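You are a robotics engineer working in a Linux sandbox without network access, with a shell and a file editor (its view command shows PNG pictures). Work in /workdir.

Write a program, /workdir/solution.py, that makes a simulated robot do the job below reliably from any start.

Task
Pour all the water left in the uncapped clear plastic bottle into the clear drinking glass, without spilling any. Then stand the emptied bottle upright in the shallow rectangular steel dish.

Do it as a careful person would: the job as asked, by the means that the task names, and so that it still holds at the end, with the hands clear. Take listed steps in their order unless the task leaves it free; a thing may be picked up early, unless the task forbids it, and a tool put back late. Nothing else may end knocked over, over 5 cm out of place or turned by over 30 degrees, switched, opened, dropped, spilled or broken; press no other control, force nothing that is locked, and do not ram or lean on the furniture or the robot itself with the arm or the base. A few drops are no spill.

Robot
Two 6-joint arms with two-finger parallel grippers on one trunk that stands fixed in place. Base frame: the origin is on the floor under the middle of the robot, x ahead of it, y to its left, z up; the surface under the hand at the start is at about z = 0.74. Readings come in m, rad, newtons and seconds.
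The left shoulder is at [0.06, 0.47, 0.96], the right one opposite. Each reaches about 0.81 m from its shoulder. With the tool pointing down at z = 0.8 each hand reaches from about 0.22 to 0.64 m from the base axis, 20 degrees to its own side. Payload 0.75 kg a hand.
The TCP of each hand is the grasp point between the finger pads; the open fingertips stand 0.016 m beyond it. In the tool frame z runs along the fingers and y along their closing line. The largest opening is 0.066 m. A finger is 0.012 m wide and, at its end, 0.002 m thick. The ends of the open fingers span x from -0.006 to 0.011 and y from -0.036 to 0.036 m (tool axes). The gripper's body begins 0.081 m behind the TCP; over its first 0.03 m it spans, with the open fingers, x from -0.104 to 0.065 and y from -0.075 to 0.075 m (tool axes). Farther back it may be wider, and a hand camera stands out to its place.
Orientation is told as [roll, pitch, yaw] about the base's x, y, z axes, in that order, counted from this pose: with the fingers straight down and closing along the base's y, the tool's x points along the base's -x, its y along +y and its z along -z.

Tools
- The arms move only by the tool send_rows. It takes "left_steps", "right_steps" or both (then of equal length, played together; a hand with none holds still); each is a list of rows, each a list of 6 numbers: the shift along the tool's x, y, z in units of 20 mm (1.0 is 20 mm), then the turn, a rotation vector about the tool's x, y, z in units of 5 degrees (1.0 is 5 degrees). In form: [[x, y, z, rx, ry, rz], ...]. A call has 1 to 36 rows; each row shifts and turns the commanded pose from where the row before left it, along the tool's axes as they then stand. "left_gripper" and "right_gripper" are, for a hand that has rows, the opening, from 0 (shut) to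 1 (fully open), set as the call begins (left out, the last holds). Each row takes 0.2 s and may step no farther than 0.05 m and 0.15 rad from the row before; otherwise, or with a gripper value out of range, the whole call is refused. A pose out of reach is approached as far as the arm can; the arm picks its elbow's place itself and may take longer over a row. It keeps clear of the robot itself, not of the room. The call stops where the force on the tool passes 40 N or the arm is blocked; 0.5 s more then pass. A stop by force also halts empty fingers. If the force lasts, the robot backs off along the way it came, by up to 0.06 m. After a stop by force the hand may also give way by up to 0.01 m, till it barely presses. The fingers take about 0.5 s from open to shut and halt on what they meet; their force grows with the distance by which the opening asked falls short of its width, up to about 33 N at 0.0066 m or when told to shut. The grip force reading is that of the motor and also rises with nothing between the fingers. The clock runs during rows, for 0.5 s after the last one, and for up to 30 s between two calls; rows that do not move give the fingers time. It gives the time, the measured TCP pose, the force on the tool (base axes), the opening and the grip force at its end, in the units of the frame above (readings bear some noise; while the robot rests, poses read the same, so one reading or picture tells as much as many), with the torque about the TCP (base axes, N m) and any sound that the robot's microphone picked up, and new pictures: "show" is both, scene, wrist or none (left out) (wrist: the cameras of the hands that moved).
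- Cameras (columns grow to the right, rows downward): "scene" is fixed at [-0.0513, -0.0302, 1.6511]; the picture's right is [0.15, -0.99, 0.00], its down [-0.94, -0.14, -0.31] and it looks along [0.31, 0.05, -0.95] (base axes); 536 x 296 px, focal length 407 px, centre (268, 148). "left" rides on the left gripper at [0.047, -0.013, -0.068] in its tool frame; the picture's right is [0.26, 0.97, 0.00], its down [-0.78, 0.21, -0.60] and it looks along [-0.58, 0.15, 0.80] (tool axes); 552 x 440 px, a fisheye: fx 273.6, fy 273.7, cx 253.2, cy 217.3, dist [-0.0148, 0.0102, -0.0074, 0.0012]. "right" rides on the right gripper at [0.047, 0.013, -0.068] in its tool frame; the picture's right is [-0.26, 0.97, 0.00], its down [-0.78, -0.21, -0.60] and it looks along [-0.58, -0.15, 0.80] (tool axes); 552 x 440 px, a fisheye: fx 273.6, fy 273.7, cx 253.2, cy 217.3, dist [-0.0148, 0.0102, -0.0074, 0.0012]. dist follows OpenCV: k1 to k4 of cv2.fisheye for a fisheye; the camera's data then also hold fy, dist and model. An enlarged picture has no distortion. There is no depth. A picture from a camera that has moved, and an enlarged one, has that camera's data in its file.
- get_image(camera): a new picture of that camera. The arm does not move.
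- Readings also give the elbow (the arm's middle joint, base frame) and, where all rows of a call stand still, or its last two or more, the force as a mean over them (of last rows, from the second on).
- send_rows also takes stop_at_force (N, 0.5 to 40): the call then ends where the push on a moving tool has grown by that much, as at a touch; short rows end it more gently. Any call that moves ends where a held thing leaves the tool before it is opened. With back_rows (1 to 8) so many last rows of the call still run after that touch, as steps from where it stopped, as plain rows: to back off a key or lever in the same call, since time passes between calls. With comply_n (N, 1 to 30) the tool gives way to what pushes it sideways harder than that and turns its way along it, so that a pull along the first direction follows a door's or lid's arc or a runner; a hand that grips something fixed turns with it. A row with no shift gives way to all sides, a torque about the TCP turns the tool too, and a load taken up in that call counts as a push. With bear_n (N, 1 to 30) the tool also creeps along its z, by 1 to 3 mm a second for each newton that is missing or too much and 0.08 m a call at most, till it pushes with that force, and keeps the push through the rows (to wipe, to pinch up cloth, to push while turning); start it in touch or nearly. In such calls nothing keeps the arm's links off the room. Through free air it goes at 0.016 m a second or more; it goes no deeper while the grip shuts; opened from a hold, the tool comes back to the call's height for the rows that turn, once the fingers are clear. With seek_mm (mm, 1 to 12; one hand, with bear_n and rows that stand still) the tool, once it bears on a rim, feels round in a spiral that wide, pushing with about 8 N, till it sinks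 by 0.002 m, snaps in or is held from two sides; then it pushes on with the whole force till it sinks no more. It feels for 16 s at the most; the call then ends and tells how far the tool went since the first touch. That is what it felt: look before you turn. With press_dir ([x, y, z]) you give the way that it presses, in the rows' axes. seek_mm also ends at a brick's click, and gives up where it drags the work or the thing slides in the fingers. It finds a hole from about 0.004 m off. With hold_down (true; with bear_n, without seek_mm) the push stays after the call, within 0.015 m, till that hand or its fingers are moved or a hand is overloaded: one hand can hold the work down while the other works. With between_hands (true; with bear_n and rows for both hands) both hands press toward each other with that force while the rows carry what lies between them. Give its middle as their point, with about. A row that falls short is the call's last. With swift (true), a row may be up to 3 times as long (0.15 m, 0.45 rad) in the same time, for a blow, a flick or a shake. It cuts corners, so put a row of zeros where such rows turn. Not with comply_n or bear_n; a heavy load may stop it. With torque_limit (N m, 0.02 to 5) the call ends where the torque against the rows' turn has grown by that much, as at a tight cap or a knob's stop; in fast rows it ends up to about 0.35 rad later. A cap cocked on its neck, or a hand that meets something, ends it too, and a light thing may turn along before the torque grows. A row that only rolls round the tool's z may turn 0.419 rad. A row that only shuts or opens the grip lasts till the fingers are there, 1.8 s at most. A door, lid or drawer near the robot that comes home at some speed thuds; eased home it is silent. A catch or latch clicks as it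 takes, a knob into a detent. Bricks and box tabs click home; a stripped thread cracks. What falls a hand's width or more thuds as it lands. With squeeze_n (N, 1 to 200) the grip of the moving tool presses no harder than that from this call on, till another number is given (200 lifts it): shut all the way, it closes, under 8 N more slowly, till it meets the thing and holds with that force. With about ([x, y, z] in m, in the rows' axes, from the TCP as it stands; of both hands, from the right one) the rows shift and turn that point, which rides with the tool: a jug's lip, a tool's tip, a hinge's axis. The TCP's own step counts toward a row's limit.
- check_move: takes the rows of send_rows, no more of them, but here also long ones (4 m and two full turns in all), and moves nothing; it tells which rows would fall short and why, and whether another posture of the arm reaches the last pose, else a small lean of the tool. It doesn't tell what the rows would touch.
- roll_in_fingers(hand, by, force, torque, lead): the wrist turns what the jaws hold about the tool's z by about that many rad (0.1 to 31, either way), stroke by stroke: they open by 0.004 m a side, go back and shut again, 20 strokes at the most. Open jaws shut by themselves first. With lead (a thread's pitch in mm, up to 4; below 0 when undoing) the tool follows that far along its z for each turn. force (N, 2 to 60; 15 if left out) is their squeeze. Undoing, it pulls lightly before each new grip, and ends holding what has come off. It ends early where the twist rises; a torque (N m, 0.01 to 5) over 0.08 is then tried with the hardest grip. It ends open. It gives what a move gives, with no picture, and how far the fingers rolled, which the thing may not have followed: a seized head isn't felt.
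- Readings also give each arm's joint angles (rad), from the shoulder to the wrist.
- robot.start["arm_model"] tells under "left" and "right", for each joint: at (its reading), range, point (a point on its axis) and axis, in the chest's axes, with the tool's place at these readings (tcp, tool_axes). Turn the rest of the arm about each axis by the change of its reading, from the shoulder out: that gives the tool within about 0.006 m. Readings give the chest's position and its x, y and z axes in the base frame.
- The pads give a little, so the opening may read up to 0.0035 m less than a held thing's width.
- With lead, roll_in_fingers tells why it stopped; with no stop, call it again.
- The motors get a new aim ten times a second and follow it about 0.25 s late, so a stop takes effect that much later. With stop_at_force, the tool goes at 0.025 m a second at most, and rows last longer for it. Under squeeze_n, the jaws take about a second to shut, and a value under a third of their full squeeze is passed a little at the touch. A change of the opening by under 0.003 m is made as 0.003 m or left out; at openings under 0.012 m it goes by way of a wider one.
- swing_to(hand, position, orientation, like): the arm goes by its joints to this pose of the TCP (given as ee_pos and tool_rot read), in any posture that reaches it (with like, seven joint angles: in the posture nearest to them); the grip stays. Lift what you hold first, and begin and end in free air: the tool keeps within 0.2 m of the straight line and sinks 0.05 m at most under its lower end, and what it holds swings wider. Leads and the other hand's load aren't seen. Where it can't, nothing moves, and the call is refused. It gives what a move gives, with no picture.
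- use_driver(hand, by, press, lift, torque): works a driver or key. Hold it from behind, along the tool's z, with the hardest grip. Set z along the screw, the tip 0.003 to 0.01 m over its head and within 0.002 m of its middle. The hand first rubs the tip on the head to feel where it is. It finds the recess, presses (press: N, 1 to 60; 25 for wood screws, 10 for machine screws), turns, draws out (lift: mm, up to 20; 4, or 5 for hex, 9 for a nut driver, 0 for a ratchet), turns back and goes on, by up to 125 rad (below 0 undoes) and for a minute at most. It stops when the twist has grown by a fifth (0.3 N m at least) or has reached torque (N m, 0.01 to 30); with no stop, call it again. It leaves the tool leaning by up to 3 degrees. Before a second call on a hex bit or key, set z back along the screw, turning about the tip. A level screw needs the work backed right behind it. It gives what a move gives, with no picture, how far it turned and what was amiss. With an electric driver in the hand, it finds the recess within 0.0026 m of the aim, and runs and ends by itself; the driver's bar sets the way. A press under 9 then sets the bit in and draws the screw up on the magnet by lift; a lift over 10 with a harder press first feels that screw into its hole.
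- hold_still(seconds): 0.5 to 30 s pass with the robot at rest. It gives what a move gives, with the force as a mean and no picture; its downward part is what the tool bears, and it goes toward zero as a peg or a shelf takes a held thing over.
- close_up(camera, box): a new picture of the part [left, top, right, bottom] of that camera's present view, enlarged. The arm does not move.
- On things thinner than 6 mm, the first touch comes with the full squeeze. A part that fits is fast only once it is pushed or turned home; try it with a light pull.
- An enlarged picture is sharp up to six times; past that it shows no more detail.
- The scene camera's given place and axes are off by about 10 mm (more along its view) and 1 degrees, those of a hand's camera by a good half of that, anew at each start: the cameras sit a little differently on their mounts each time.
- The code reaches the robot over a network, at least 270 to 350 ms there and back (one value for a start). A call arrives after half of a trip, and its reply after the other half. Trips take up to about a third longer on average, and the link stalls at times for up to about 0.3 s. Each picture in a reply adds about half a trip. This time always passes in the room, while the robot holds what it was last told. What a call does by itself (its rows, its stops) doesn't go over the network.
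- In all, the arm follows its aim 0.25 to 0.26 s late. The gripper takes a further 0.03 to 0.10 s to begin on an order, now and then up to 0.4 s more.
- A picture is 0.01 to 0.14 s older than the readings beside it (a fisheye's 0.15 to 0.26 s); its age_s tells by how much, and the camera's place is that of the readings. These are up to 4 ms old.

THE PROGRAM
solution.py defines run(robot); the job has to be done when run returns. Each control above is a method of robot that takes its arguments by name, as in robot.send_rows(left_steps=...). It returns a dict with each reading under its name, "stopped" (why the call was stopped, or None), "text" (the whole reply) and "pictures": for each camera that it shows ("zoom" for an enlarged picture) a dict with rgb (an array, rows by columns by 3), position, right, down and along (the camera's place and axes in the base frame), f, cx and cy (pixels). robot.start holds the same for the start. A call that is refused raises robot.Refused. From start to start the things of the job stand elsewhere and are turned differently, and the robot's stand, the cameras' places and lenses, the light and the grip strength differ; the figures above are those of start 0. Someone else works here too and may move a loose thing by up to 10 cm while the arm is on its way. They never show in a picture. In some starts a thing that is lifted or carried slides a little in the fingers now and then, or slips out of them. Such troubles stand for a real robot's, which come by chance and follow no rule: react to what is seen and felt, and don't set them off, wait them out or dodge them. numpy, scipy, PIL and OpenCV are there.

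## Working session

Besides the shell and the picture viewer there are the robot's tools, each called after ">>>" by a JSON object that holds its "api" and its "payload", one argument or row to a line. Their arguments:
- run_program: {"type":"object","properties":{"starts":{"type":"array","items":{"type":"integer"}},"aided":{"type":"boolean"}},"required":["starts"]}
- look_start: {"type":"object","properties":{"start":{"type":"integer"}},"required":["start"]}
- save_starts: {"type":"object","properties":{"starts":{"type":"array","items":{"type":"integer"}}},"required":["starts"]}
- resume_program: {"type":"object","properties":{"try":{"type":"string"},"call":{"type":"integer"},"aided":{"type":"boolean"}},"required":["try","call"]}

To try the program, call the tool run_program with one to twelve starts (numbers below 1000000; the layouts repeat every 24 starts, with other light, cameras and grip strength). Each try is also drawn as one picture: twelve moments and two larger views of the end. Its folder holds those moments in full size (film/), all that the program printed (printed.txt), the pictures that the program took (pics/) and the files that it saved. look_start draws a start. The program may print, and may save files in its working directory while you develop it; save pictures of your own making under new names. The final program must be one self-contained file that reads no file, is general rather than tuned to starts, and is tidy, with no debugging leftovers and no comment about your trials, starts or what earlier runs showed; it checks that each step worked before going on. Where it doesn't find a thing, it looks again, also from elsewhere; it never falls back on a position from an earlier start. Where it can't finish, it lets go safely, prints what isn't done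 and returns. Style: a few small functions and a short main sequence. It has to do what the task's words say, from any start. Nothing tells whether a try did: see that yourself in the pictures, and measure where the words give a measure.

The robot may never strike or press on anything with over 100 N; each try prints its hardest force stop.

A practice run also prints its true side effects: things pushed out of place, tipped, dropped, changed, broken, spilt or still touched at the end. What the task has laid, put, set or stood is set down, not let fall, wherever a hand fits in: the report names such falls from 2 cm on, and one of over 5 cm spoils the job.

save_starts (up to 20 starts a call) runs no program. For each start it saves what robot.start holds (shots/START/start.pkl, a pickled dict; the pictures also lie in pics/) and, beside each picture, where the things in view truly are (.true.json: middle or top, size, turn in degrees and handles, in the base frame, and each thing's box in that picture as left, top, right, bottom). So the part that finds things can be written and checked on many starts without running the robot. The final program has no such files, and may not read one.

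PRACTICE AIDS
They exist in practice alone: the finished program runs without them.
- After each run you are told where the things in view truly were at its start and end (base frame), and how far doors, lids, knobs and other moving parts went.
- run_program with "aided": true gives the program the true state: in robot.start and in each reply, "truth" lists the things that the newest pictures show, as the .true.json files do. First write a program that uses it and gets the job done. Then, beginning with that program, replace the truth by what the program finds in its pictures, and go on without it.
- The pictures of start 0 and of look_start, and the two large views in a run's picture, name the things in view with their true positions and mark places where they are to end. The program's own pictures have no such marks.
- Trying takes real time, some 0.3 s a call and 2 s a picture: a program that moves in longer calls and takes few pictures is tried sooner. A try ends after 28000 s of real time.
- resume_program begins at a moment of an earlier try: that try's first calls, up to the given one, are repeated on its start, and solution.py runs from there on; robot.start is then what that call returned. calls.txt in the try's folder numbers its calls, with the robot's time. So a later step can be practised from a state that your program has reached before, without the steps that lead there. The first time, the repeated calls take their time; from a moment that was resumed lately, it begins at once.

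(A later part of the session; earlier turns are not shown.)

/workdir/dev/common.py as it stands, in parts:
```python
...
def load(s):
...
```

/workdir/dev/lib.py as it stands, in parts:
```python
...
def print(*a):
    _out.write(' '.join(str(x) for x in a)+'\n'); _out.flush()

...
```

```bash
cd /workdir/dev/v2; cat a_base.py b_arm.py
```

```text
"""Pour the bottle's water into the glass, then stand the bottle in the dish.

One hand holds the bottle's body from the side and pours by rolling the wrist.
The other hand is the eye: its camera measures the bottle against the glass or
the dish, which cancels the errors of the arms' readings.
"""
from collections import namedtuple
from contextlib import suppress
from itertools import product

import cv2
import numpy as np
from scipy.spatial.transform import Rotation

UP = np.array([0.0, 0.0, 1.0])
FINGERS_DOWN = np.diag([-1.0, 1.0, -1.0])
TABLE = 0.74
STAND_EDGE = 0.19       # the robot's own stand ends before this x
STAND_TOP = 0.83
ALOFT = 1.08            # height at which an empty hand is clear of all things

GRIP = 0.115            # heights above the bottle's foot: of the grip on its straight body,
ENTRY = 0.168           # of where the open fingers pass round its taper,
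MOUTH = 0.213           # and of its mouth
TAPER = (0.021, 0.055), (0.205, 0.145)      # finger openings on the taper, and their heights
LIFT = 0.04             # height of the carried bottle's foot over the table,
HIGH = 0.16             # and the same near the glass

SLANT = np.radians(20)  # dip of the fingers that keeps the gripper's body off the table's things
SKEW = np.radians(20)   # yaw of the pouring axis that keeps that dip while the bottle tilts
FLOW_TILT = 92          # degrees of tilt about which the water begins to run,
EMPTY_TILT = 129        # and by which the bottle has drained
POUR_STAGES = (68, 4), (78, 1.5), (87, 1), (118, 1.5), (134, 1.5)     # tilt, and degrees a row

CORNERS = np.array([[x, side * y, z] for side in (-1, 1) for x, y, z in     # of the gripper's body
                    ([-0.1, 0.02, -0.1], [0.02, 0.075, -0.095], [0.065, 0.035, -0.07])])
LEVEL_POSTURE = np.array([0.9, 0.3, 2.1, 0.0, -0.8, 0.0])
LOOK_POSTURE = np.array([0.9, 0.2, 1.3, 0.0, 1.2, 0.0])
PARK_POSTURE = np.array([0.1, -0.2, 1.7, 0.0, 0.5, 0.0])

Pose = namedtuple("Pose", "p R")


class Failed(Exception):
    """A step could not be done."""


# ---------------------------------------------------------------- geometry

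def unit(vector):
    return vector / np.linalg.norm(vector, axis=-1, keepdims=True)


def turn(vector):
    """Rotation matrix of a rotation vector."""
    return cv2.Rodrigues(np.asarray(vector, float))[0]


def turn_of(matrix):
    return Rotation.from_matrix(matrix).as_rotvec()


def turn_between(a, b):
    """The least rotation that takes the unit vector a to b."""
    return turn(np.cross(a, b) / np.sinc(np.arccos(np.clip(a @ b, -1, 1)) / np.pi))


def tilt_of(axis):
    """Degrees between the axis and the vertical."""
    return np.degrees(np.arccos(np.clip(axis[2], -1, 1)))


def at_height(point, z):
    return np.array([point[0], point[1], z])


def apart(a, b):
    """Distance between two places, seen from above."""
    return np.linalg.norm((a - b)[:2])


def line(start, end, step):
    """Poses on the straight way from start to end, at most step (m) apart."""
    shift, twist = end.p - start.p, turn_of(end.R @ start.R.T)
    count = int(max(np.linalg.norm(shift), 0.25 * np.linalg.norm(twist)) / step) + 1
    return [Pose(start.p + shift * k, turn(twist * k) @ start.R)
            for k in np.linspace(0, 1, count + 1)[1:]]


def level(heading):
    """Tool axes that hold the bottle upright, with the camera underneath."""
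    return turn(UP * heading) @ turn([0, np.pi / 2 + SLANT, 0])


def levelled(R):
    """The level tool axes with the same heading as R."""
    return level(np.arctan2(R[1, 2], R[0, 2]))


def camera_axes(picture):
    return np.column_stack([picture[key] for key in ("right", "down", "along")])


def project(picture, points):
    """Pixels of base-frame points, as complex numbers column + i * row."""
    local = (points - picture["position"]) @ camera_axes(picture)
    across = local[..., 0] + 1j * local[..., 1]
    if "dist" in picture:
        angle = np.arctan2(abs(across), local[..., 2])
        bend = np.polyval([*picture["dist"][::-1], 1.0], angle ** 2)
        across *= angle * bend / (abs(across) + 1e-9)
    else:
        across /= np.maximum(local[..., 2], 1e-3)
    return picture["f"] * across + complex(picture["cx"], picture["cy"])


# ---------------------------------------------------------------- the arms

class Arm:
    """One arm, moved along joint paths with its friction lag made up for."""

    def __init__(self, robot, side):
        self.robot, self.side = robot, side
        self.inward = -1 if side == "left" else 1
        model, chest = robot.start["arm_model"][side], robot.start["chest position"]
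        moving = np.ptp(model["range"], axis=1) > 0
        self.zero, self.limits, self.axes, self.points = (
            np.array(model[key])[moving] for key in ("at", "range", "axis", "point"))
        self.points += chest
        self.limits += [0.02, -0.02]
        self.tool = Pose(np.add(model["tcp"], chest),
                         turn(turn_of(np.transpose(model["tool_axes"]))))
        self.moving = moving
        self.lag = np.zeros((2, 6))
        self.rising = np.zeros(6, int)
        self.read(robot.start)
        self.sent = Pose(self.p, self.R)
        self.picked_at = None
        picture = robot.start["pictures"][side]
        self.mount = Pose(self.R.T @ (picture["position"] - self.p),
                          turn(turn_of(self.R.T @ camera_axes(picture))))

    def read(self, reply):
        self.p = np.array(reply[self.side + "_ee_pos"])
        angles = reply[self.side + "_tool_rot"]
        self.R = Rotation.from_euler("xyz", angles).as_matrix() @ FINGERS_DOWN
        self.q = np.array(reply[self.side + "_joint angles"])[self.moving]
        self.width = reply[self.side + "_width"]

    def forward(self, q):
        """The tool's pose at the joint angles q, and each joint's point and axis."""
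        R, shift, joints = np.eye(3), np.zeros(3), []
        for angle, point, axis in zip(q - self.zero, self.points, self.axes):
            joints.append((R @ point + shift, R @ axis))
            step = turn(unit(axis) * angle)
            shift, R = shift + R @ (point - step @ point), R @ step
        return Pose(R @ self.tool.p + shift, R @ self.tool.R), np.array(joints)

    def solve(self, pose, q):
        """Joint angles near q that come closest to the pose, and by how much (m) they miss it."""
        limits = self.limits.copy()
        limits[4, int(q[4] < 0)] = np.copysign(0.12, q[4])      # the wrist must not straighten
        for _ in range(40):
            now, joints = self.forward(q)
            miss = np.r_[pose.p - now.p, 0.1 * turn_of(pose.R @ now.R.T)]
            if np.linalg.norm(miss) < 1e-4:
                break
            points, axes = joints[:, 0], joints[:, 1]
            J = np.hstack([np.cross(axes, now.p - points), 0.1 * axes])
            for _ in range(2):      # once more, without the joints that are at their stops
                step = J @ np.linalg.solve(J.T @ J + 1e-5 * np.eye(6), miss)
                J[np.clip(q + step, *limits.T) == q] = 0
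            q = np.clip(q + step / max(1, abs(step).max() / 0.4), *limits.T)
        return q, np.linalg.norm(miss)

    def joints_for(self, pose, q):
        """Joint angles for the pose; at the edge of its reach, the tool may lean a little."""
        q, miss = self.solve(pose, q)
        if miss > 0.03:
            raise Failed(f"the {self.side} arm can't reach a place that it needs")
        return q

    def ease(self, poses, q):
        """How far (rad) the poses keep from joint limits, singularities and the stand."""
        least = 0.4
        for pose in poses:
            q, miss = self.solve(pose, q)
            if miss > 0.001:
                return min(least, -0.1) - 10 * miss
            wrist = self.forward(q)[1][4, 0]
            x, _, z = (pose.p + CORNERS @ pose.R.T).T
            least = min(least, 2 * abs(q - self.limits.T).min() + 0.04, abs(q[4]),
                        5 * (np.linalg.norm((wrist - self.points[0])[:2]) - 0.17),
                        5 * np.maximum(x - STAND_EDGE + 0.04, z - STAND_TOP - 0.01).min())
        return least

    def swing(self, q):
        """Go to the joint angles q through free air; by way of parking if the wrist bends over."""
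        if q[4] * self.q[4] < 0 and q is not PARK_POSTURE:
            self.park()
        like = np.zeros(len(self.moving))
        like[self.moving] = q
        rising = (q > self.q).astype(int)
        pose = self.forward(q + self.lag[rising, range(6)])[0]
        angles = Rotation.from_matrix(pose.R @ FINGERS_DOWN).as_euler("xyz")
        self.read(self.robot.swing_to(hand=self.side, position=pose.p.tolist(),
                                      orientation=angles.tolist(), like=like.tolist()))
        self.sent, self.rising = pose, rising
        self.learn_lag()

    def park(self):
        if abs(self.q - PARK_POSTURE).max() > 0.1:
            with suppress(self.robot.Refused):
                self.swing(PARK_POSTURE)

    def learn_lag(self):
        sent, miss = self.solve(self.sent, self.q)
        reached, _ = self.solve(Pose(self.p, self.R), self.q)
        if miss < 0.001 and abs(self.q[4]) > 0.2:
            self.lag[self.rising, range(6)] = np.clip(sent - reached, -0.06, 0.06)

    def send(self, poses, **options):
        """Command the poses, one a row. False if the robot stopped on the way."""
        rows = []
        for pose in poses:
            row = np.r_[self.sent.R.T @ (pose.p - self.sent.p) / 0.02,
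                        turn_of(self.sent.R.T @ pose.R) / np.radians(5)]
            parts = int(max(np.linalg.norm(row[:3]) / 2.4, np.linalg.norm(row[3:]) / 1.6)) + 1
            for k in range(parts):
                back = turn(-row[3:] * np.radians(5) * k / parts)
                rows.append((np.r_[back @ row[:3], row[3:]] / parts).tolist())
            self.sent = pose
        for first in range(0, len(rows), 36):
            steps = {self.side + "_steps": rows[first:first + 36]}
            reply = self.robot.send_rows(**steps, **options)
            self.read(reply)
            if reply["stopped"]:
                self.sent = Pose(self.p, self.R)
                if "left the tool" not in reply["stopped"]:
                    raise Failed(f"the {self.side} arm was stopped: {reply['stopped']}")
                return False
        return True

    def lead(self, poses):
        """The poses to command: each joint is led by its lag in the way that it turns."""
        last = q = self.joints_for(Pose(self.p, self.R), self.q)
        for pose in poses + poses[-1:]:
            q = self.joints_for(pose, q)
            moved = abs(q - last) > 0.004
            self.rising = np.where(moved, q > last, self.rising)
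            last = np.where(moved, q, last)
            yield self.forward(q + self.lag[self.rising, range(6)])[0]

    def follow(self, poses):
        """Pass through the poses and make sure of the last. False if the load slips on the way."""
        for path in (poses, poses[-1:]):
            if not self.send(list(self.lead(path))):
                return False
            self.learn_lag()
            miss = np.linalg.norm(self.p - poses[-1].p)
            if miss < 0.006:
                break
        if miss > 0.025:
            raise Failed(f"the {self.side} arm did not get where it was sent")
        return True

    def move(self, p, R, step=0.02):
        """Go straight to a pose, by at most step (m) a row."""
        return self.follow(line(Pose(self.p, self.R), Pose(p, R), step))

    def fingers(self, opening):
        self.send(list(self.lead([Pose(self.p, self.R)] * 3)), **{self.side + "_gripper": opening})

    def aim(self, point, bearing, elevation, distance):
        """The tool pose that shows the point in the part of the picture the fingers leave free."""
        sight = turn(UP * bearing) @ [np.cos(elevation), 0.0, -np.sin(elevation)]
        right = unit(np.cross(UP, sight))
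        view = np.column_stack([right, np.cross(sight, right), sight])
        R = view @ turn([-np.radians(27), 0, 0]) @ self.mount.R.T
        return Pose(point - distance * sight - R @ self.mount.p, R)

    def zoom(self, points):
        """An enlarged picture of what lies round the points."""
        lens, axes = self.robot.start["pictures"][self.side], self.R @ self.mount.R
        pixels = project({**lens, "position": self.p + self.R @ self.mount.p,
                          **dict(zip(("right", "down", "along"), axes.T))}, points)
        corners = np.column_stack([pixels.real, pixels.imag])
        size = np.array(lens["rgb"].shape[1::-1])
        low = np.clip(corners.min(axis=0) - 12, 0, size - 41)
        high = np.clip(corners.max(axis=0) + 12, low + 40, size - 1)
        box = [int(value) for value in (*low, *high)]
        return self.robot.close_up(camera=self.side, box=box)["pictures"]["zoom"]
```

```bash
cd /workdir/dev/v2; cat c_vision.py
```

```text
# ---------------------------------------------------------------- seeing

GREY, YELLOW, GREEN = range(3)
Thing = namedtuple("Thing", "name height round blur least_match turns outline marks",
                   defaults=[()])


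def curve(colour, points, weight):
    """Rows of (start, end, colour, weight), one for each piece of an edge."""
    count = len(points) - 1
    return np.c_[points[:-1], points[1:], np.full((count, 2), [colour, weight / count])]


def circle(colour, radius, z, weight, span=np.pi):
    angles = np.linspace(-span, span, int(20 * span))
    points = np.c_[radius * np.cos(angles), radius * np.sin(angles), np.full(len(angles), z)]
    return curve(colour, points, weight)


def rectangle(length, width, z, weight):
    corners = np.array([[1, 1], [-1, 1], [-1, -1], [1, -1], [1, 1]]) * [length / 2, width / 2]
    return np.vstack([curve(GREY, np.linspace([*a, z], [*b, z], 22), weight / 4)
                      for a, b in zip(corners, corners[1:])])


def flanks(low, high, weight):
    """The two sides of a round body, seen from its x axis, between two (radius, z)."""
    return np.vstack([curve(GREY, np.linspace([0.002, side * low[0], low[1]],
                                              [0.002, side * high[0], high[1]], 16), weight / 2)
                      for side in (-1, 1)])


# Origins: the grip on the bottle's axis, the middle of the glass's rim, the dish's floor.
NECK_RING = circle(YELLOW, 0.0148, 0.2 - GRIP, 0.28)
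LABEL_HEM = circle(GREEN, 0.032, 0.063 - GRIP, 0.14, span=1.4)
BOTTLE = Thing("bottle", GRIP, round=True, blur=0.0005, least_match=0.38,
               turns=[[lean, 0, 0] for lean in (-0.16, -0.08, 0, 0.08, 0.16)],
               outline=np.vstack([NECK_RING, LABEL_HEM,
                                  circle(GREY, 0.032, 0.1113 - GRIP, 0.28),
                                  circle(GREEN, 0.032, 0.1115 - GRIP, 0.12, span=1.4),
                                  flanks((0.0318, 0.064 - GRIP), (0.0318, 0.112 - GRIP), 0.18)]),
               marks=(NECK_RING, LABEL_HEM))
GLASS = Thing("glass", 0.092, round=True, blur=0.001, least_match=0.52, turns=[[0, 0, 0]],
              outline=np.vstack([circle(GREY, 0.0387, -0.0015, 0.85),
                                 circle(GREEN, 0.0387, -0.0015, -0.6),     # unlike the label
                                 flanks((0.037, -0.05), (0.0395, -0.005), 0.15)]))
DISH = Thing("dish", 0.002, round=False, blur=0.0013, least_match=0.5,
             turns=[[0, 0, yaw] for yaw in np.radians(range(0, 180, 10))],
             outline=np.vstack([rectangle(0.117, 0.0875, 0.0165, 0.85),
                                rectangle(0.12, 0.09, -0.003, 0.15)]))
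THINGS = BOTTLE, GLASS, DISH


def edge_map(layer, faint):
    """How surely each pixel lies on an edge, with twice the edge's direction as phase."""
    down, right = np.gradient(layer)
    along = down - 1j * right
    return along ** 2 / (abs(along) ** 2 + faint ** 2)


def edge_maps(picture):
    """Maps of the sharp edges in grey, of yellow, and of the edges of green."""
    image = cv2.GaussianBlur(picture["rgb"].astype(np.float32), (0, 0), 0.7) + 12
    red, green, blue = np.moveaxis(np.log(image), 2, 0)
    tint = np.minimum(red, green) - blue - abs(red - green)
    leaf = green - np.maximum(red, blue)
    return np.array([edge_map(green - cv2.GaussianBlur(green, (0, 0), 2), 0.015),
                     np.clip((tint - np.median(tint) - 0.15) / 0.3, 0, 1),
                     edge_map(np.maximum(leaf - np.median(leaf), 0.05), 0.03)], np.complex64)


def soften(picture, maps, place, blur):
    """The maps blurred by as many pixels as the length blur (m) takes up at the place."""
    pixels = max(blur * picture["f"] / np.linalg.norm(place - picture["position"]), 0.7)
    pairs = maps.view(np.float32).reshape(*maps.shape, 2)
    soft = np.array([cv2.GaussianBlur(pair, (0, 0), pixels) for pair in pairs])
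    return soft.view(np.complex64)[..., 0]


def match(picture, maps, outline, places, turns):
    """The share of the outline that lies on like edges, for each of the poses."""
    starts, ends = (project(picture, places[:, None] + outline[:, k:k + 3] @ turns.swapaxes(1, 2))
                    for k in (0, 3))
    colours, weights = outline[:, 6].astype(int), outline[:, 7]
    middle = (starts + ends) / 2
    rows, columns = np.rint(middle.imag).astype(int), np.rint(middle.real).astype(int)
    inside = (rows >= 0) & (rows < maps.shape[1]) & (columns >= 0) & (columns < maps.shape[2])
    edges = maps[colours, rows * inside, columns * inside] * inside
    way = np.exp(-2j * np.angle(ends - starts) * (colours != YELLOW))
    return (edges * way).real @ weights / weights[weights > 0].sum()


def facing(picture, places, axis):
    """Axes for things at these places: z along the axis and x toward the camera."""
    side = unit(np.cross(axis, picture["position"] - places))
    return np.stack([np.cross(side, axis), side, np.broadcast_to(axis, side.shape)], axis=-1)


def fit(picture, maps, thing, guess, shift, lean):
    """The thing's best pose within about shift (m) and lean (rad) of the guess, and its match.

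    Clouds of trial poses, begun at several ranges, contract on ever sharper maps.
    """
    random = np.random.default_rng(0)
    R = facing(picture, guess.p, guess.R[:, 2]) if thing.round else guess.R
    pivot = thing.outline[:, :3].mean(axis=0)
    centre = guess.p + R @ pivot
    sight = centre - picture["position"]
    spread = np.diag([shift] * 3 + [lean, lean, 0 if thing.round else lean]) ** 2
    spread[:3, :3] += np.outer(sight, sight) * 0.02 ** 2
    cost = 0.003 / np.repeat([0.06 * np.linalg.norm(sight), lean], 3) ** 2
    clouds = [(np.r_[sight * nearer, 0, 0, 0], spread) for nearer in np.linspace(-0.08, 0.08, 5)]
    for blur in np.geomspace(shift / 2 + thing.blur, thing.blur, 4):
        soft, shares = soften(picture, maps, centre, blur), []
        for k, (mean, spread) in enumerate(clouds):
            for _ in range(5):
                tries = random.multivariate_normal(mean, spread, 150, check_valid="ignore")
                turns = R @ Rotation.from_rotvec(tries[:, 3:]).as_matrix()
                places = centre + tries[:, :3] - turns @ pivot
                matches = match(picture, soft, thing.outline, places, turns) - tries ** 2 @ cost
                best = tries[np.argsort(-matches)[:20]]
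                spread = 0.3 * spread + 0.7 * (best - mean).T @ (best - mean) / len(best)
                mean = best.mean(axis=0)
            clouds[k] = mean, spread
            shares.append(matches.max())
    mean = clouds[np.argmax(shares)][0]
    R = R @ turn(mean[3:])
    return Pose(centre + mean[:3] - R @ pivot, R), max(shares)


def search(picture, maps, thing, guess, reach):
    """The likeliest poses of the thing within reach (m) of the guess, from a coarse grid."""
    sight = guess.p - picture["position"]
    distance, view = np.linalg.norm(sight), facing(picture, guess.p + UP, unit(sight))
    span = 1.5 * reach + 0.03
    steps = [np.arange(-span, span, distance * share) for share in (0.011, 0.011, 0.07)]
    offsets = np.stack(np.meshgrid(*steps), axis=-1).reshape(-1, 3) @ view.T
    places = guess.p + offsets[(abs(offsets) < [reach, reach, 0.04]).all(axis=1)]
    rays, axes = unit(places - picture["position"]), facing(picture, places, guess.R[:, 2])
    soft = soften(picture, maps, guess.p, 0.006 * distance)
    turns = [turn(vector) for vector in thing.turns]
    parts = np.array_split(np.arange(len(places)), len(places) // 1000 + 1)
    matches = np.hstack([[match(picture, soft, thing.outline[::3], places[part], axes[part] @ R)
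                          for R in turns] for part in parts])
    for _ in range(4):
        j, k = np.unravel_index(np.argmax(matches), matches.shape)
        yield Pose(places[k], axes[k] @ turns[j])
        matches[:, np.linalg.norm(rays - rays[k], axis=1) < 0.035] = -1


def surround(thing, pose, margin):
    """Points that enclose the thing with a margin (m), of at most 0.04 m up and down."""
    points = pose.p + thing.outline[:, :3] @ pose.R.T
    steps = np.diag([margin, margin, min(margin, 0.04)])
    return np.vstack([points + step for step in (*steps, *-steps)])


def shows(picture, thing, pose):
    """Whether the picture bears out the thing's outline and each of its marks at this pose."""
    maps = soften(picture, edge_maps(picture), pose.p, thing.blur)
    return all(match(picture, maps, part, pose.p[None], pose.R[None])[0] > thing.least_match / 2
               for part in (thing.outline, *thing.marks))


def spot(eye, thing, guess, reach):
    """The thing's pose within reach (m) of the guess, from where the eye is now, or None."""
    picture = eye.zoom(surround(thing, guess, reach))
    maps = edge_maps(picture)
    fits = [fit(picture, maps, thing, pose, 0.004, 0.06)
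            for pose in search(picture, maps, thing, guess, reach)]
    for pose, share in sorted(fits, key=lambda found: -found[1])[:2]:
        if share > 0.6 * thing.least_match:
            close = eye.zoom(surround(thing, pose, 0.01))
            pose, share = fit(close, edge_maps(close), thing, pose, 0.002, 0.04)
            near = (abs(pose.p - guess.p) < [reach + 0.03, reach + 0.03, 0.07]).all()
            aligned = tilt_of(guess.R.T @ pose.R[:, 2]) < 25
            if near and aligned and share > thing.least_match and shows(close, thing, pose):
                return pose
    return None


def still_there(eye, thing, pose):
    """Whether the thing is where the eye, unmoved since, has seen it."""
    return shows(eye.zoom(surround(thing, pose, 0.01)), thing, pose)
```

```bash
cd /workdir/dev/v2; cat d_steps.py
```

```text
# ---------------------------------------------------------------- looking

def holding(hand):
    return 0.012 < hand.width < 0.0645


def firm(hand):
    """Whether the fingers sit on the bottle's straight body, and not up on its taper."""
    return holding(hand) and hand.width > 0.046


def hang(hand):
    """How high above its foot the fingers hold the bottle, as far as their opening tells."""
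    return GRIP if firm(hand) else np.interp(hand.width, *TAPER)


def roll_of(hand):
    """Degrees by which the hand tilts the bottle, going by its readings."""
    return tilt_of(hand.R @ level(0)[2])


def standing(thing, place):
    return Pose(at_height(place, TABLE + thing.height), np.eye(3))


def watch(eye, point, skip=0):
    """Take the eye to where it sees the point from aside and above; skip asks for another view."""
    views = []
    for elevation, bearing in product((44, 38, 32, 26), (90, 70, 110, 50)):
        view = eye.aim(point, eye.inward * np.radians(bearing), np.radians(elevation),
                       0.44 + 0.004 * (44 - elevation))
        if view.p[0] > STAND_EDGE + 0.05 and eye.ease([view], LOOK_POSTURE) > 0.1:
            views.append(view)
    for view in views[skip:] + views[:skip]:
        try:
            eye.swing(eye.joints_for(view, LOOK_POSTURE))
            return True
        except eye.robot.Refused:
            continue
    return False


def find(eye, thing, places, height, skip=0):
    """Look for a thing round the place where it was, from several sides if need be."""
    for other, shift in product(range(3), (0.0, -0.08, 0.08)):
        middle = at_height(places[thing.name], height) + [0, eye.inward * shift, 0]
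        pose = watch(eye, middle, skip + other) and spot(eye, thing, standing(thing, middle), 0.13)
        if pose and tilt_of(pose.R[:, 2]) < 8 + 2 * other:
            places[thing.name] = pose.p
            return pose
    raise Failed(f"the {thing.name} was not found again")


def note_glass(eye, bottle, places):
    """Note the glass's place if this view shows it, too, on the same table as the bottle."""
    glass = spot(eye, GLASS, standing(GLASS, places["glass"]), 0.13)
    if glass and abs((glass.p - bottle.p) @ bottle.R[:, 2] + GRIP - GLASS.height) < 0.02:
        places["glass"] = glass.p


def survey(arms, places):
    """Scan the table with both hands' cameras, and note the things' places by name."""
    for (skip, x), eye in product(enumerate((0.36, 0.46, 0.28)), arms):
        for arm in arms:
            arm.park()
        for y in (0.3, 0.14, -0.02):
            middle = np.array([x, -eye.inward * y, 0.82])
            missing = [thing for thing in THINGS if thing.name not in places]
            for thing in missing if missing and watch(eye, middle, skip) else []:
                pose = spot(eye, thing, standing(thing, middle), 0.14)
                if pose:
                    places[thing.name] = pose.p
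        if len(places) == len(THINGS):
            eye.park()
            return
    raise Failed(f"of the bottle, the glass and the dish, only {sorted(places)} could be found")


def measure(hand, eye, target, place, reach):
    """See the held bottle against the pose of a standing thing.

    In terms of the hand's readings, that thing is within reach (m) of the place.
    Returns its exact place and the bottle's true axis, or None if the bottle is not seen.
    """
    bottle = spot(eye, BOTTLE, Pose(hand.p + target.p - place, hand.R @ level(0).T), reach)
    if bottle is None:
        return None
    to_level = turn_between(target.R[:, 2], UP)
    return hand.p - to_level @ (bottle.p - target.p), to_level @ bottle.R[:, 2]


# ---------------------------------------------------------------- planning

def behind(place, R, distance):
    """The pose with the axes R that lies so far behind the place."""
    return Pose(place - distance * np.cross(R[:, 1], UP), R)


def peering(place, R, distance):
    """A pose behind the grip from which the hand's own camera sees the whole bottle."""
    return behind(place, R @ turn([0, 0.18, 0]), distance)


def pouring_axis(hand, R):
    """The level axis about which the hand with the axes R tilts the bottle's mouth to the robot."""
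    return turn(-hand.inward * SKEW * UP) @ np.cross(R[:, 1], UP) * -hand.inward


def pour_pose(hand, rim, R, tilt, droop=0.0):
    """The hand's pose from which the bottle, tilted so far (degrees), pours into the glass.

    The mouth stays short of the rim's middle, as the stream arcs forward, and
    as low as the bottle's foot and the gripper's body allow.
    """
    cos, sin = np.cos(np.radians(tilt)), np.sin(np.radians(tilt))
    out = np.cross(UP, pouring_axis(hand, R))
    height = np.interp(cos, (-0.34, 0, 1), (0.055, 0.06, 0.33))
    mouth = rim + (0.022 + 0.012 * cos) * out + height * UP
    grip = mouth - (MOUTH - GRIP) * (cos * UP - sin * out)
    R = turn(pouring_axis(hand, R) * np.radians(tilt + droop)) @ R
    x, _, z = (grip + CORNERS @ R.T).T
    clear = grip[2] + max(0, *np.minimum(STAND_TOP + 0.025 - z, 3 * (STAND_EDGE + 0.025 - x)))
    return Pose(at_height(grip, min(clear, TABLE + HIGH + hang(hand))), R)


def key_poses(hand, thing, place, R):
    """Poses that the hand passes, in order, in its work at the thing with the level axes R."""
    high, entry, low = (at_height(place, z) for z in (ALOFT, TABLE + ENTRY, TABLE + GRIP))
    if thing is BOTTLE:
        return [peering(high, R, 0.08), peering(entry, R, 0.13), peering(entry, R, 0.08),
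                Pose(entry, R), Pose(low, R), Pose(low + HIGH * UP, R)]
    if thing is GLASS:
        rim = standing(GLASS, place).p
        return [pour_pose(hand, rim, R, tilt) for tilt in range(0, 141, 20)]
    return [behind(low + 0.06 * UP, R, 0.06), Pose(low, R),
            behind(entry, R, 0.06), behind(high, R, 0.06)]


def room(pose, glass):
    """How far (m) the gripper's body keeps beside or above the glass."""
    corners = pose.p + CORNERS @ pose.R.T - standing(GLASS, glass).p
    return np.maximum(np.linalg.norm(corners[:, :2], axis=1) - 0.04, corners[:, 2]).min()


def plan(hand, thing, places):
    """The level tool axes that suit the work at the thing best, and the arm's ease with them."""
    place = places[thing.name]
    away = unit(at_height(place - hand.points[0], 0))
    headings = np.arctan2(away[1], away[0]) + hand.inward * np.radians(range(0, 91, 10))
    options = [level(heading) for heading in headings]
    eases = [min(hand.ease(key_poses(hand, thing, place + error * away, R), LEVEL_POSTURE)
                 for error in (0, 0.05)) for R in options]
    if thing is GLASS:      # the eye sees the pour best when the bottle tilts across its view
        merits = eases - 0.2 * np.maximum(1.3 + SKEW - hand.inward * headings, 0)
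    else:
        gaps = [room(Pose(standing(BOTTLE, place).p, R), places["glass"]) for R in options]
        merits = eases = np.minimum(eases, 8 * np.array(gaps))
    best = np.argmax(merits - 0.003 * np.arange(len(options)))
    return options[best], eases[best]


def roles(arms, places):
    """The arms as (hand, eye): the hand is the one that does the job with more ease."""
    def merit(arm):
        pick, tip, put = (plan(arm, thing, places)[1] for thing in THINGS)
        return min(pick + 0.1, tip, 0.3), put
    return sorted(arms, key=merit, reverse=True)


# ---------------------------------------------------------------- handling

def close_in(hand, eye, seen, R):
    """Bring the open fingers round the bottle's taper, guided by the hand's own camera.

    False if the bottle does not stay where the eye has seen it.
    """
    bottle, rise = standing(BOTTLE, seen.p), ENTRY - GRIP
    for distance, reach in ((0.13, 0.07), (0.08, 0.02)):
        hand.move(*peering(bottle.p + rise * UP, R, distance))
        bottle = spot(hand, BOTTLE, bottle, reach)
        if bottle is None:
            return False
    R, entry = turn_between(UP, bottle.R[:, 2]) @ R, bottle.p + rise * bottle.R[:, 2]
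    hand.move(*behind(entry, R, 0.05))
    return still_there(eye, BOTTLE, seen) and hand.move(*behind(entry, R, -0.008), 0.01)


def clasp(hand):
    """Feel the height on the taper, slide the open fingers down it and shut them on the body."""
    place, R = hand.p, hand.R
    hand.fingers(0)
    if holding(hand):
        place = place + (GRIP - np.interp(hand.width, *TAPER)) * UP
        hand.fingers(1)
        hand.move(place, R, 0.006)
        hand.fingers(0)
    return firm(hand)


def touch_down(hand):
    """Lower the bottle in small steps until the hand no longer follows."""
    start = Pose(hand.p, hand.R)
    for z in np.arange(hand.p[2] - 0.006, TABLE + GRIP - 0.06, -0.006):
        before = hand.p[2]
        if holding(hand):
            hand.send(list(hand.lead([Pose(at_height(start.p, z), start.R)])))
        if hand.p[2] > max(z + 0.007, before - 0.003):
            return


def let_go(hand):
    """Open, rise to where the bottle is narrow, draw back and rise clear."""
    place, R = hand.p + (ENTRY - GRIP) * UP, hand.R
    hand.fingers(1)
    hand.move(place, R, 0.008)
    hand.move(*behind(place + 0.05 * UP, R, 0.06), 0.01)
    hand.move(at_height(hand.p, ALOFT), levelled(R))


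def lift(hand, eye, seen):
    """Lift the bottle off the table. False if it stays behind."""
    hand.picked_at = Pose(hand.p, hand.R)
    if not (hand.move(hand.p + LIFT * UP, hand.R, 0.012) and firm(hand)):
        return False
    bottle = spot(eye, BOTTLE, Pose(seen.p + LIFT * UP, seen.R), 0.03)
    return bottle is None or bottle.p[2] - seen.p[2] > LIFT / 2


def pick_up(hand, eye, places):
    """Take the bottle and lift it; grip anew if it slides."""
    for attempt in range(12):
        bottle = find(eye, BOTTLE, places, 0.85, attempt // 2 % 3)
        note_glass(eye, bottle, places)
        R = plan(hand, BOTTLE, places)[0]
        hand.swing(hand.joints_for(key_poses(hand, BOTTLE, bottle.p, R)[0], LEVEL_POSTURE))
        hand.fingers(1)
        if not still_there(eye, BOTTLE, bottle):
            continue
        if not (close_in(hand, eye, bottle, R) and clasp(hand)):
            let_go(hand)
        elif not lift(hand, eye, bottle):
            put_back(hand, eye, places)
        else:
            return
    raise Failed("the bottle could not be held")


def way_to(hand, goal, places, berth):
    """Poses that take the bottle to the goal: high within berth (m) of the glass, else low.

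    They pass the place that it was taken from, if that is on the way, as the
    table is known to be clear there.
    """
    def clear(p):
        lift = max(np.interp(apart(p, places["glass"]), (berth, berth + 0.08), (HIGH, LIFT)),
                   np.interp(apart(p, places["dish"]), (0.13, 0.17), (LIFT + 0.02, LIFT)))
        return at_height(p, TABLE + lift + hang(hand))

    now = Pose(hand.p, hand.R)
    by = hand.picked_at if apart(hand.picked_at.p, goal.p) < apart(now.p, goal.p) else now
    way = [Pose(clear(p), R) for p, R in line(now, by, 0.015) + line(by, goal, 0.015)]
    return line(now, way[0], 0.012) + way + line(way[-1], goal, 0.012)


def carry(hand, eye, goal, places, berth=0.18):
    """Carry the bottle to the goal pose, with the eye out of the way. False if it slips."""
    eye.park()
    arrived = hand.follow(way_to(hand, goal, places, berth))
    places["bottle"] = hand.p
    return arrived and holding(hand)


def put_back(hand, eye, places):
    """Stand the bottle where it was taken from, and take the hand away."""
    place, R = hand.picked_at
    for _ in range(3):
        if holding(hand) and apart(hand.p, place) > 0.02:
            carry(hand, eye, Pose(at_height(place, TABLE + 0.025 + hang(hand)), R), places)
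    touch_down(hand)
    let_go(hand)


def bring_over(hand, eye, thing, places, attempt):
    """Carry the bottle to above the thing. Returns its pose, or None if they have not met."""
    place = places[thing.name]
    goal = key_poses(hand, thing, place, plan(hand, thing, places)[0])[0]
    berth, look_at = (0.18, 0.9) if thing is GLASS else (0.08, 0.85)
    if not carry(hand, eye, goal, places, berth):
        put_back(hand, eye, places)
        return None
    pose = find(eye, thing, places, look_at, attempt % 3)
    return pose if apart(pose.p, place) < 0.06 else None


# ---------------------------------------------------------------- the job

def tip(hand, rim, R, droop, goal, rate):
    """Bring the bottle over the glass to the tilt goal (degrees), by rate degrees a row."""
    tilt = roll_of(hand) - droop
    hand.move(*pour_pose(hand, rim, R, tilt, droop), 0.01)
    angles = np.linspace(tilt, goal, int(abs(goal - tilt) / rate) + 2)
    hand.follow([pour_pose(hand, rim, R, angle, droop) for angle in angles])


def tip_out(hand, eye, glass):
    """Tilt the bottle stage by stage, aiming anew at each, and right it. True if it is emptied."""
    R, rim, sight = levelled(hand.R), standing(GLASS, glass.p).p, unit(glass.p - eye.p)
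    across, aimed_at, stage, droop, ranges = pouring_axis(hand, R), rim, 0, 0.0, []
    try:
        for _ in range(len(POUR_STAGES) + 5):
            tip(hand, rim, R, droop, *POUR_STAGES[stage])
            aimed_at, roll = rim, roll_of(hand)
            if not (holding(hand) and still_there(eye, GLASS, glass)):
                return False
            seen = measure(hand, eye, glass, rim, 0.03 if stage else 0.07)
            if seen:
                rim = seen[0] - (MOUTH - GRIP) * (seen[1] @ across) * across
                ranges.append(rim @ sight)      # what one picture tells least well
                rim += (np.mean(ranges) - ranges[-1]) * sight
                droop = np.clip(roll - tilt_of(seen[1]), -10, 15)
            elif roll - droop < FLOW_TILT:
                return False
            if roll - droop > EMPTY_TILT:
                hand.robot.hold_still(seconds=2)
                return True
            if roll - droop > FLOW_TILT or np.linalg.norm(rim - aimed_at) < 0.01:
                stage = min(stage + 1, len(POUR_STAGES) - 1)
        return False
    finally:
        tip(hand, aimed_at, R, droop, 0, 4)


def pour(hand, eye, places):
    for attempt in range(8):
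        if not holding(hand):
            pick_up(hand, eye, places)
        glass = bring_over(hand, eye, GLASS, places, attempt)
        if holding(hand) and not firm(hand) and attempt < 3:
            put_back(hand, eye, places)
        elif glass and tip_out(hand, eye, glass):
            return
    raise Failed("the bottle could not be kept over the glass")


def stands_in(eye, dish):
    """Whether the eye sees the bottle upright on the floor of the dish."""
    bottle = spot(eye, BOTTLE, standing(BOTTLE, dish.p), 0.04)
    if not (bottle and still_there(eye, DISH, dish)):
        return False
    foot = dish.R.T @ (bottle.p - GRIP * bottle.R[:, 2] - dish.p)
    return tilt_of(dish.R.T @ bottle.R[:, 2]) < 6 and (abs(foot) < [0.03, 0.018, 0.018]).all()


def lower_into(hand, eye, dish):
    """Steer the bottle upright over the middle of the dish and set it on the floor."""
    floor, R = standing(DISH, dish.p).p + (hang(hand) - GRIP) * UP, hand.R
    for gap, reach in [(0.07, 0.07)] + [(0.035, 0.03)] * 4:
        hand.move(floor + (GRIP + gap) * UP, R, 0.012)
        seen = (holding(hand) and still_there(eye, DISH, dish)
                and measure(hand, eye, dish, floor, reach))
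        if not seen:
            return False
        floor, axis = seen
        R = turn_between(axis, UP) @ hand.R
        if gap < 0.05 and apart(hand.p - GRIP * axis, floor) < 0.004 and tilt_of(axis) < 3:
            break
    hand.move(floor + (GRIP + 0.01) * UP, R, 0.006)
    touch_down(hand)
    return stands_in(eye, dish)


def stand_in_dish(hand, eye, places):
    for attempt in range(6):
        if plan(hand, DISH, places)[1] < min(0.12, plan(eye, DISH, places)[1]):
            if holding(hand):
                put_back(hand, eye, places)
            hand, eye = eye, hand
        if not holding(hand):
            pick_up(hand, eye, places)
        dish = bring_over(hand, eye, DISH, places, attempt)
        if dish and (lower_into(hand, eye, dish) or not holding(hand)):
            let_go(hand)
            if stands_in(eye, dish):
                return
    raise Failed("the bottle could not be stood in the dish")


def clear_hands(arms, places):
    """Stand the bottle on the table if a hand still holds it, and take the hands away."""
    for hand, eye in (arms, arms[::-1]):
        with suppress(Failed, hand.robot.Refused):
            if holding(hand):
                put_back(hand, eye, places)
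        with suppress(Failed, hand.robot.Refused):
            if hand.p[2] < ALOFT - 0.1 and roll_of(hand) < 20:
                touch_down(hand)
                let_go(hand)


def run(robot):
    arms = [Arm(robot, "left"), Arm(robot, "right")]
    to_do = {pour: "pouring the water into the glass",
             stand_in_dish: "standing the bottle in the dish"}
    for _ in range(3):
        places = {}
        try:
            survey(arms, places)
            hand, eye = roles(arms, places)
            for step in list(to_do):
                step(hand, eye, places)
                del to_do[step]
            return
        except (Failed, robot.Refused) as trouble:
            reason = trouble
        clear_hands(arms, places)
        if any(map(holding, arms)):
            break
    print(f"Not done: {' and '.join(to_do.values())}, because {reason}.")
```

```bash
cd /workdir/dev/v2; cat show.py; cat z_harness.py; cat rep.py; ls /workdir/runs | tail -30
```

```text
from vis import *
TH={t.name:t for t in (BOTTLE,GLASS,DISH)}
def tile(run,i,k,size=400,crop=True):
    L=pickle.load(open(f'/workdir/runs/{run}/log.pkl','rb'))[i]; pic=L['pics'][min(k,len(L['pics'])-1)]
    items=[(TH[L['thing']],Pose(*L['got']))] if L['got'] else []
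    if k==0 or not items:
        im=np.zeros((552,552,3),np.uint8); h,w=pic['rgb'].shape[:2]; im[:h,:w]=pic['rgb']
        for t,P in items:
            for z in project(pic,P.p+t.outline[::2,:3]@P.R.T): cv2.circle(im,(int(z.real),int(z.imag)),1,(255,0,255),-1)
        im=cv2.resize(im,(size,size),interpolation=cv2.INTER_AREA); cv2.putText(im,f"{run} {i} {L['thing']}",(3,size-5),0,0.45,(255,255,0),1); return im
    return draw(pic,items,size,0.1,f"{run} {i} {L['thing']}")
if __name__=='__main__':
    items=eval(sys.argv[1]); n=int(sys.argv[2]) if len(sys.argv)>2 else 4
    sheet([tile(r,i,k,1600//n) for r,i,k in items],n)


# ================================================================ development harness
import pickle, inspect, traceback, builtins, time
np.set_printoptions(precision=3, suppress=True, linewidth=200)
LOG, CALLS, TRUE, WET = [], [], {}, True
NAMES = {'bottle': 'water bottle', 'glass': 'tumbler', 'dish': 'steel parts dish', "bottle's neck": 'water bottle'}
_out = open('out.txt', 'w')
def note(*a): _out.write(' '.join(str(x) for x in a) + '\n'); _out.flush()
def where():
    names = [f.function for f in inspect.stack(0)[1:][::-1]]
    names = names[len(names) - names[::-1].index('run'):]
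    return '/'.join(n for n in names if n not in ('call', 'send', 'follow', 'spot', 'move', 'still_there', '<lambda>', 'entry'))
class Spy:
    def __init__(s, robot): s.r = robot; s.start = robot.start; s.Refused = robot.Refused; s.pics = []; s.keep(robot.start)
    def keep(s, r):
        for t in r.get('truth') or []:
            if 'centre' in t: TRUE[t['name']] = t
    def __getattr__(s, name):
        def call(**kw):
            r = getattr(s.r, name)(**kw); s.keep(r)
            if name in ('get_image', 'close_up'):
                s.pics.append(list(r['pictures'].values())[0])
            else:
                side = kw.get('hand') or ('left' if 'left_steps' in kw else 'right'); b = TRUE.get('water bottle', {})
                extra = [l for l in r['text'].split('\n') if not l.startswith(('left_', 'right_', 'time', 'chest', 'left joints', 'right joints', 'truth'))]
                note(f"{r['time_s']:6.1f} {side[0]} {where():38s}", np.array(r[side + '_ee_pos']), 'w', r[side + '_width'], r['stopped'] or '', b.get('centre', ''), b.get('tilt', ''), b.get('foot_top_z', [''])[0], extra or '')
            return r
        return call
_spot, _run, _follow = spot, run, Arm.follow
def follow(self, poses):
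    ok = _follow(self, poses); e = (self.p - poses[-1].p) * 1000
    CALLS.append(dict(side=self.side, err=e, lag=self.lag.copy(), q=self.q, where=where()))
    if abs(e).max() > 4: note('         err', e.round(), 'lag', self.lag[:, 1])
    return ok
Arm.follow = follow
def true_pose(thing, guess):
    t = TRUE.get(NAMES[thing.name])
    if not t: return None
    c = np.array(t['centre'])
    if thing is DISH: return Pose(at_height(c, TABLE + 0.002), turn(UP * np.radians(t['yaw'])))
    if thing is GLASS: return Pose(at_height(c, 0.832), np.eye(3))
    axis = guess.R[:, 2]
    if t['tilt'] > 30:
        flat = unit(axis * [1, 1, 0]); a = np.radians(t['tilt']); axis = flat * np.sin(a) + UP * np.cos(a)
    return Pose(c + (GRIP - 0.106) * axis, turn_between(UP, axis))
_fit, FITS = fit, []
def fit(*a):
    r = _fit(*a); FITS.append((tuple(r[0]), r[1])); return r
def entry(eye, thing, guess, reach, got, **more):
    true = true_pose(thing, Pose(*got) if got else guess)
    LOG.append(dict(where=where(), side=eye.side, thing=thing.name, guess=tuple(guess), reach=reach, got=got and tuple(got), true=true and tuple(true), fits=list(FITS),
                    pics=eye.robot.pics, truth={k: TRUE.get(k) for k in set(NAMES.values())}, arms={a.side: (a.p, a.R, a.width) for a in ARMS}, **more))
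    return true
def spot(eye, thing, guess, reach, *a):
    eye.robot.pics = []; t0 = time.process_time(); FITS.clear()
    got = _spot(eye, thing, guess, reach, *a); true = entry(eye, thing, guess, reach, got)
    note(f'   spot {len(LOG) - 1} {where()} {eye.side} {thing.name}', got and got.p, got and got.R[:, 2], 'off', got and true and got.p - true.p, np.array([f[1] for f in FITS]).round(2), f'{time.process_time() - t0:.1f}s')
    return got
_still = still_there
def still_there(eye, thing, pose):
    eye.robot.pics = []; FITS.clear()
    if thing is GLASS and WET: eye.zoom(surround(thing, Pose(pose.p - 0.09 * UP, pose.R), 0.06)[::2])
    got = _still(eye, thing, pose); entry(eye, thing, pose, 0, pose, still=got)
    pic = eye.robot.pics[-1]; share = match(pic, soften(pic, edge_maps(pic), pose.p, 0.001), thing.outline, pose.p[None], pose.R[None])[0]
    note(f'   still {len(LOG) - 1} {where()} {thing.name} {share:.2f}', '' if got else 'NOT THERE')
    return got
ARMS = []
_init = Arm.__init__
def init(self, *a): _init(self, *a); ARMS.append(self)
Arm.__init__ = init
def run(robot):
    try: _run(Spy(robot))
    except Exception: note(traceback.format_exc()); builtins.print(traceback.format_exc()[-150:])
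    finally: pickle.dump(LOG, open('log.pkl', 'wb')); pickle.dump(CALLS, open('calls.pkl', 'wb'))
import sys,glob,pickle,re,numpy as np
for r in sorted(glob.glob('/workdir/runs/'+sys.argv[1]+'*'),key=lambda r:int(r.split('start')[-1])):
    txt=open(r+'/out.txt').read().split('\n'); L=pickle.load(open(r+'/log.pkl','rb'))
    ev=[]; lastw={}; lastpos={}
    for l in txt:
        m=re.match(r'\s*([\d.]+) ([lr]) (\S+)\s+\[(.*?)\] w (\S+) (.*)',l)
        if m:
            t,side,wh,p,w,rest=m.groups(); w=float(w); wh=wh.replace('stand_in_dish','sid')
            if 'stopped' in rest: ev.append(f'{t} STOP {wh} {rest[:70]}')
            if wh.endswith('clasp/fingers') and w<0.06: ev.append(f'{t} {side} clasp {w*1000:.0f}')
            elif 0.01<lastw.get(side,0)<0.06 and w<lastw[side]-0.0015: ev.append(f'{t} slide {lastw[side]*1000:.0f}>{w*1000:.0f} {wh.split("/",1)[-1]}')
            lastw[side]=w
            f=re.search(r'\] (\d+) ([\d.]+)',rest)
            if f and int(f.group(1))<12 and 0.01<w<0.0645 and 'touch' not in wh and 'clasp' not in wh:
                hg=(float(p.split()[2])-float(f.group(2)))*1000
                if abs(hg-lastw.get('hang',0))>6: ev.append(f'{t} hang {hg:.0f} t{f.group(1)} {wh.split("/")[-1]}'); lastw['hang']=hg
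        elif 'NOT THERE' in l or ('None None' in l and 'survey' not in l): ev.append('!!'+l.strip()[:70])
        elif 'Error' in l or 'Traceback' in l: ev.append(l)
    for i,l in enumerate(L):
        for k in ('tumbler','steel parts dish'):
            t=l['truth'].get(k)
            if t:
                if k in lastpos and np.linalg.norm(np.subtract(t['centre'],lastpos[k]))>0.003: ev.append(f'MOVED {k} {lastpos[k]}>{t["centre"]} at {i} {l["where"]}')
                lastpos[k]=t['centre']
        if l['got'] and l['true'] and l['reach'] and np.linalg.norm(l['got'][0]-l['true'][0])>0.07: ev.append(f'FALSE {i} {l["thing"]} {l["where"]} {l["fits"][-1][1]:.2f}')
    bs=[l['truth']['water bottle']['centre'] for l in L if l['truth'].get('water bottle') and ('survey' in l['where'] or 'pour/pick_up' in l['where']) and 'lift' not in l['where']]
    for u,v in zip(bs,bs[1:]):
        if np.linalg.norm(np.subtract(u,v))>0.015: ev.append(f'MOVED bottle {u}>{v}')
    b=L[-1]['truth']['water bottle']; d=L[-1]['truth']['steel parts dish']
    mins={k:min([l['fits'][-1][1] for l in L if l['thing']==k and l['got'] and l['reach']] or [0]) for k in ('bottle','glass','dish')}
    n68=sum('tip_out/measure' in l['where'] for l in L); nlow=sum('lower_into/measure' in l['where'] for l in L); ns=sum('survey' in l['where'] for l in L)
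    print(r.split('/')[-1],'end',(np.subtract(b['centre'],d['centre'])*1000).round(),b['tilt'],'min',[round(float(v),2) for v in mins.values()],'n',ns,n68,nlow,open(r+'/printed.txt').read().strip()[-150:])
    print('     ','; '.join(ev))
029_start1086
029_start1091
029_start1098
030_start2000
030_start2001
030_start2002
030_start2003
030_start2004
030_start2005
030_start2006
030_start2007
031_start2006
032_start2005
032_start2006
032_start2008
032_start2009
032_start2010
032_start2011
033_start2012
033_start2013
033_start2014
033_start2015
033_start2016
033_start2017
033_start2018
033_start2019
033_start2020
033_start2021
033_start2022
033_start2023
```

```bash
cd /workdir/dev/v2; cat > low.py <<'E'
import sys,glob,pickle,numpy as np
out=[]
for r in sorted(sum([glob.glob('/workdir/runs/'+a+'*') for a in sys.argv[1:]],[])):
    try: L=pickle.load(open(r+'/log.pkl','rb'))
    except Exception: continue
    for i,l in enumerate(L):
        if l['got'] and l['reach'] and l['thing']!='bottle' and l['fits'][-1][1]<0.62:
            e=l['got'][0]-l['true'][0] if l['true'] else None
            print(r.split('/')[-1],i,l['thing'],l['where'],round(l['fits'][-1][1],2),None if e is None else (e*1000).round(), 'tilt',round(np.degrees(np.arccos(l['got'][1][2,2])),1))
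E
python low.py 029 032 033; python rep.py 033 | grep -A1 2021
```

```text
029_start1076 8 glass pour/pick_up 0.54 [ 20. -66. -62.] tilt 3.0
029_start1076 11 glass pour/pick_up 0.53 [ -8.  -9. -36.] tilt 1.1
029_start1080 43 dish stand_in_dish/bring_over/find/find 0.54 [-22.  13.   6.] tilt 1.7
029_start1086 8 dish survey/survey 0.54 [13. 12.  8.] tilt 3.5
029_start1091 5 dish survey/survey 0.61 [12.  1.  2.] tilt 0.8
032_start2010 5 dish survey 0.56 [-11.  41.  17.] tilt 19.1
032_start2011 8 glass pour/pick_up 0.53 [ 16. -77.  68.] tilt 6.5
033_start2012 7 glass pour/pick_up/note_glass 0.6 [ -4. -16. -32.] tilt 1.9
033_start2012 27 glass stand_in_dish/pick_up/note_glass 0.53 [ -4.  17. -17.] tilt 4.1
033_start2012 33 dish stand_in_dish/bring_over/find 0.61 [ 13.  14. -21.] tilt 3.4
033_start2015 5 dish survey 0.52 [ 1.  6. -3.] tilt 2.7
033_start2015 7 glass pour/pick_up/note_glass 0.56 [  2. -37.  51.] tilt 1.2
033_start2017 5 dish survey 0.61 [ 21. -13.  10.] tilt 2.6
033_start2019 5 dish survey 0.6 [ 15. -33.  33.] tilt 6.0
033_start2019 7 glass pour/pick_up/note_glass 0.57 [ 6. 36. -9.] tilt 4.3
033_start2019 26 dish stand_in_dish/bring_over/find 0.52 [15.  5. -3.] tilt 1.1
033_start2020 6 dish survey 0.59 [  0. -11.  -1.] tilt 2.4
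033_start2021 6 dish survey 0.51 [   6. -113.   63.] tilt 18.7
033_start2021 41 dish stand_in_dish/bring_over/find 0.61 [-11. -10.  -7.] tilt 1.3
033_start2023 6 dish survey 0.61 [-14. -18.  14.] tilt 4.7
033_start2021 end [ 2.  0. 99.] 0 min [0.46, 0.73, 0.51] n 7 6 2 
      79.8 l clasp 38; 86.5 l clasp 55; 88.3 hang 107 t1 lift; 98.1 STOP pour/bring_over/carry stopped in row 10 (left hand): the held thing left the tool; the comma; 98.1 slide 55>28 bring_over/carry; 98.1 hang 182 t3 carry; 104.4 slide 28>26 bring_over/put_back/carry; 156.6 l clasp 37; 163.7 l clasp 54; 165.6 hang 105 t1 lift; 224.3 slide 54>52 tip_out/tip; !!spot 35 stand_in_dish/pick_up/note_glass left glass None None off None; 315.5 r clasp 43; 322.1 r clasp 57; 324.1 hang 113 t1 lift; FALSE 6 dish survey 0.51
```

```bash
cd /workdir/dev/v2; python show.py "[('033_start2021',6,0),('033_start2021',6,1),('032_start2010',5,0),('032_start2010',5,1),('033_start2019',26,0),('033_start2019',26,1),('033_start2015',5,0),('033_start2015',5,1)]" 4
```

```text
(no output)
```

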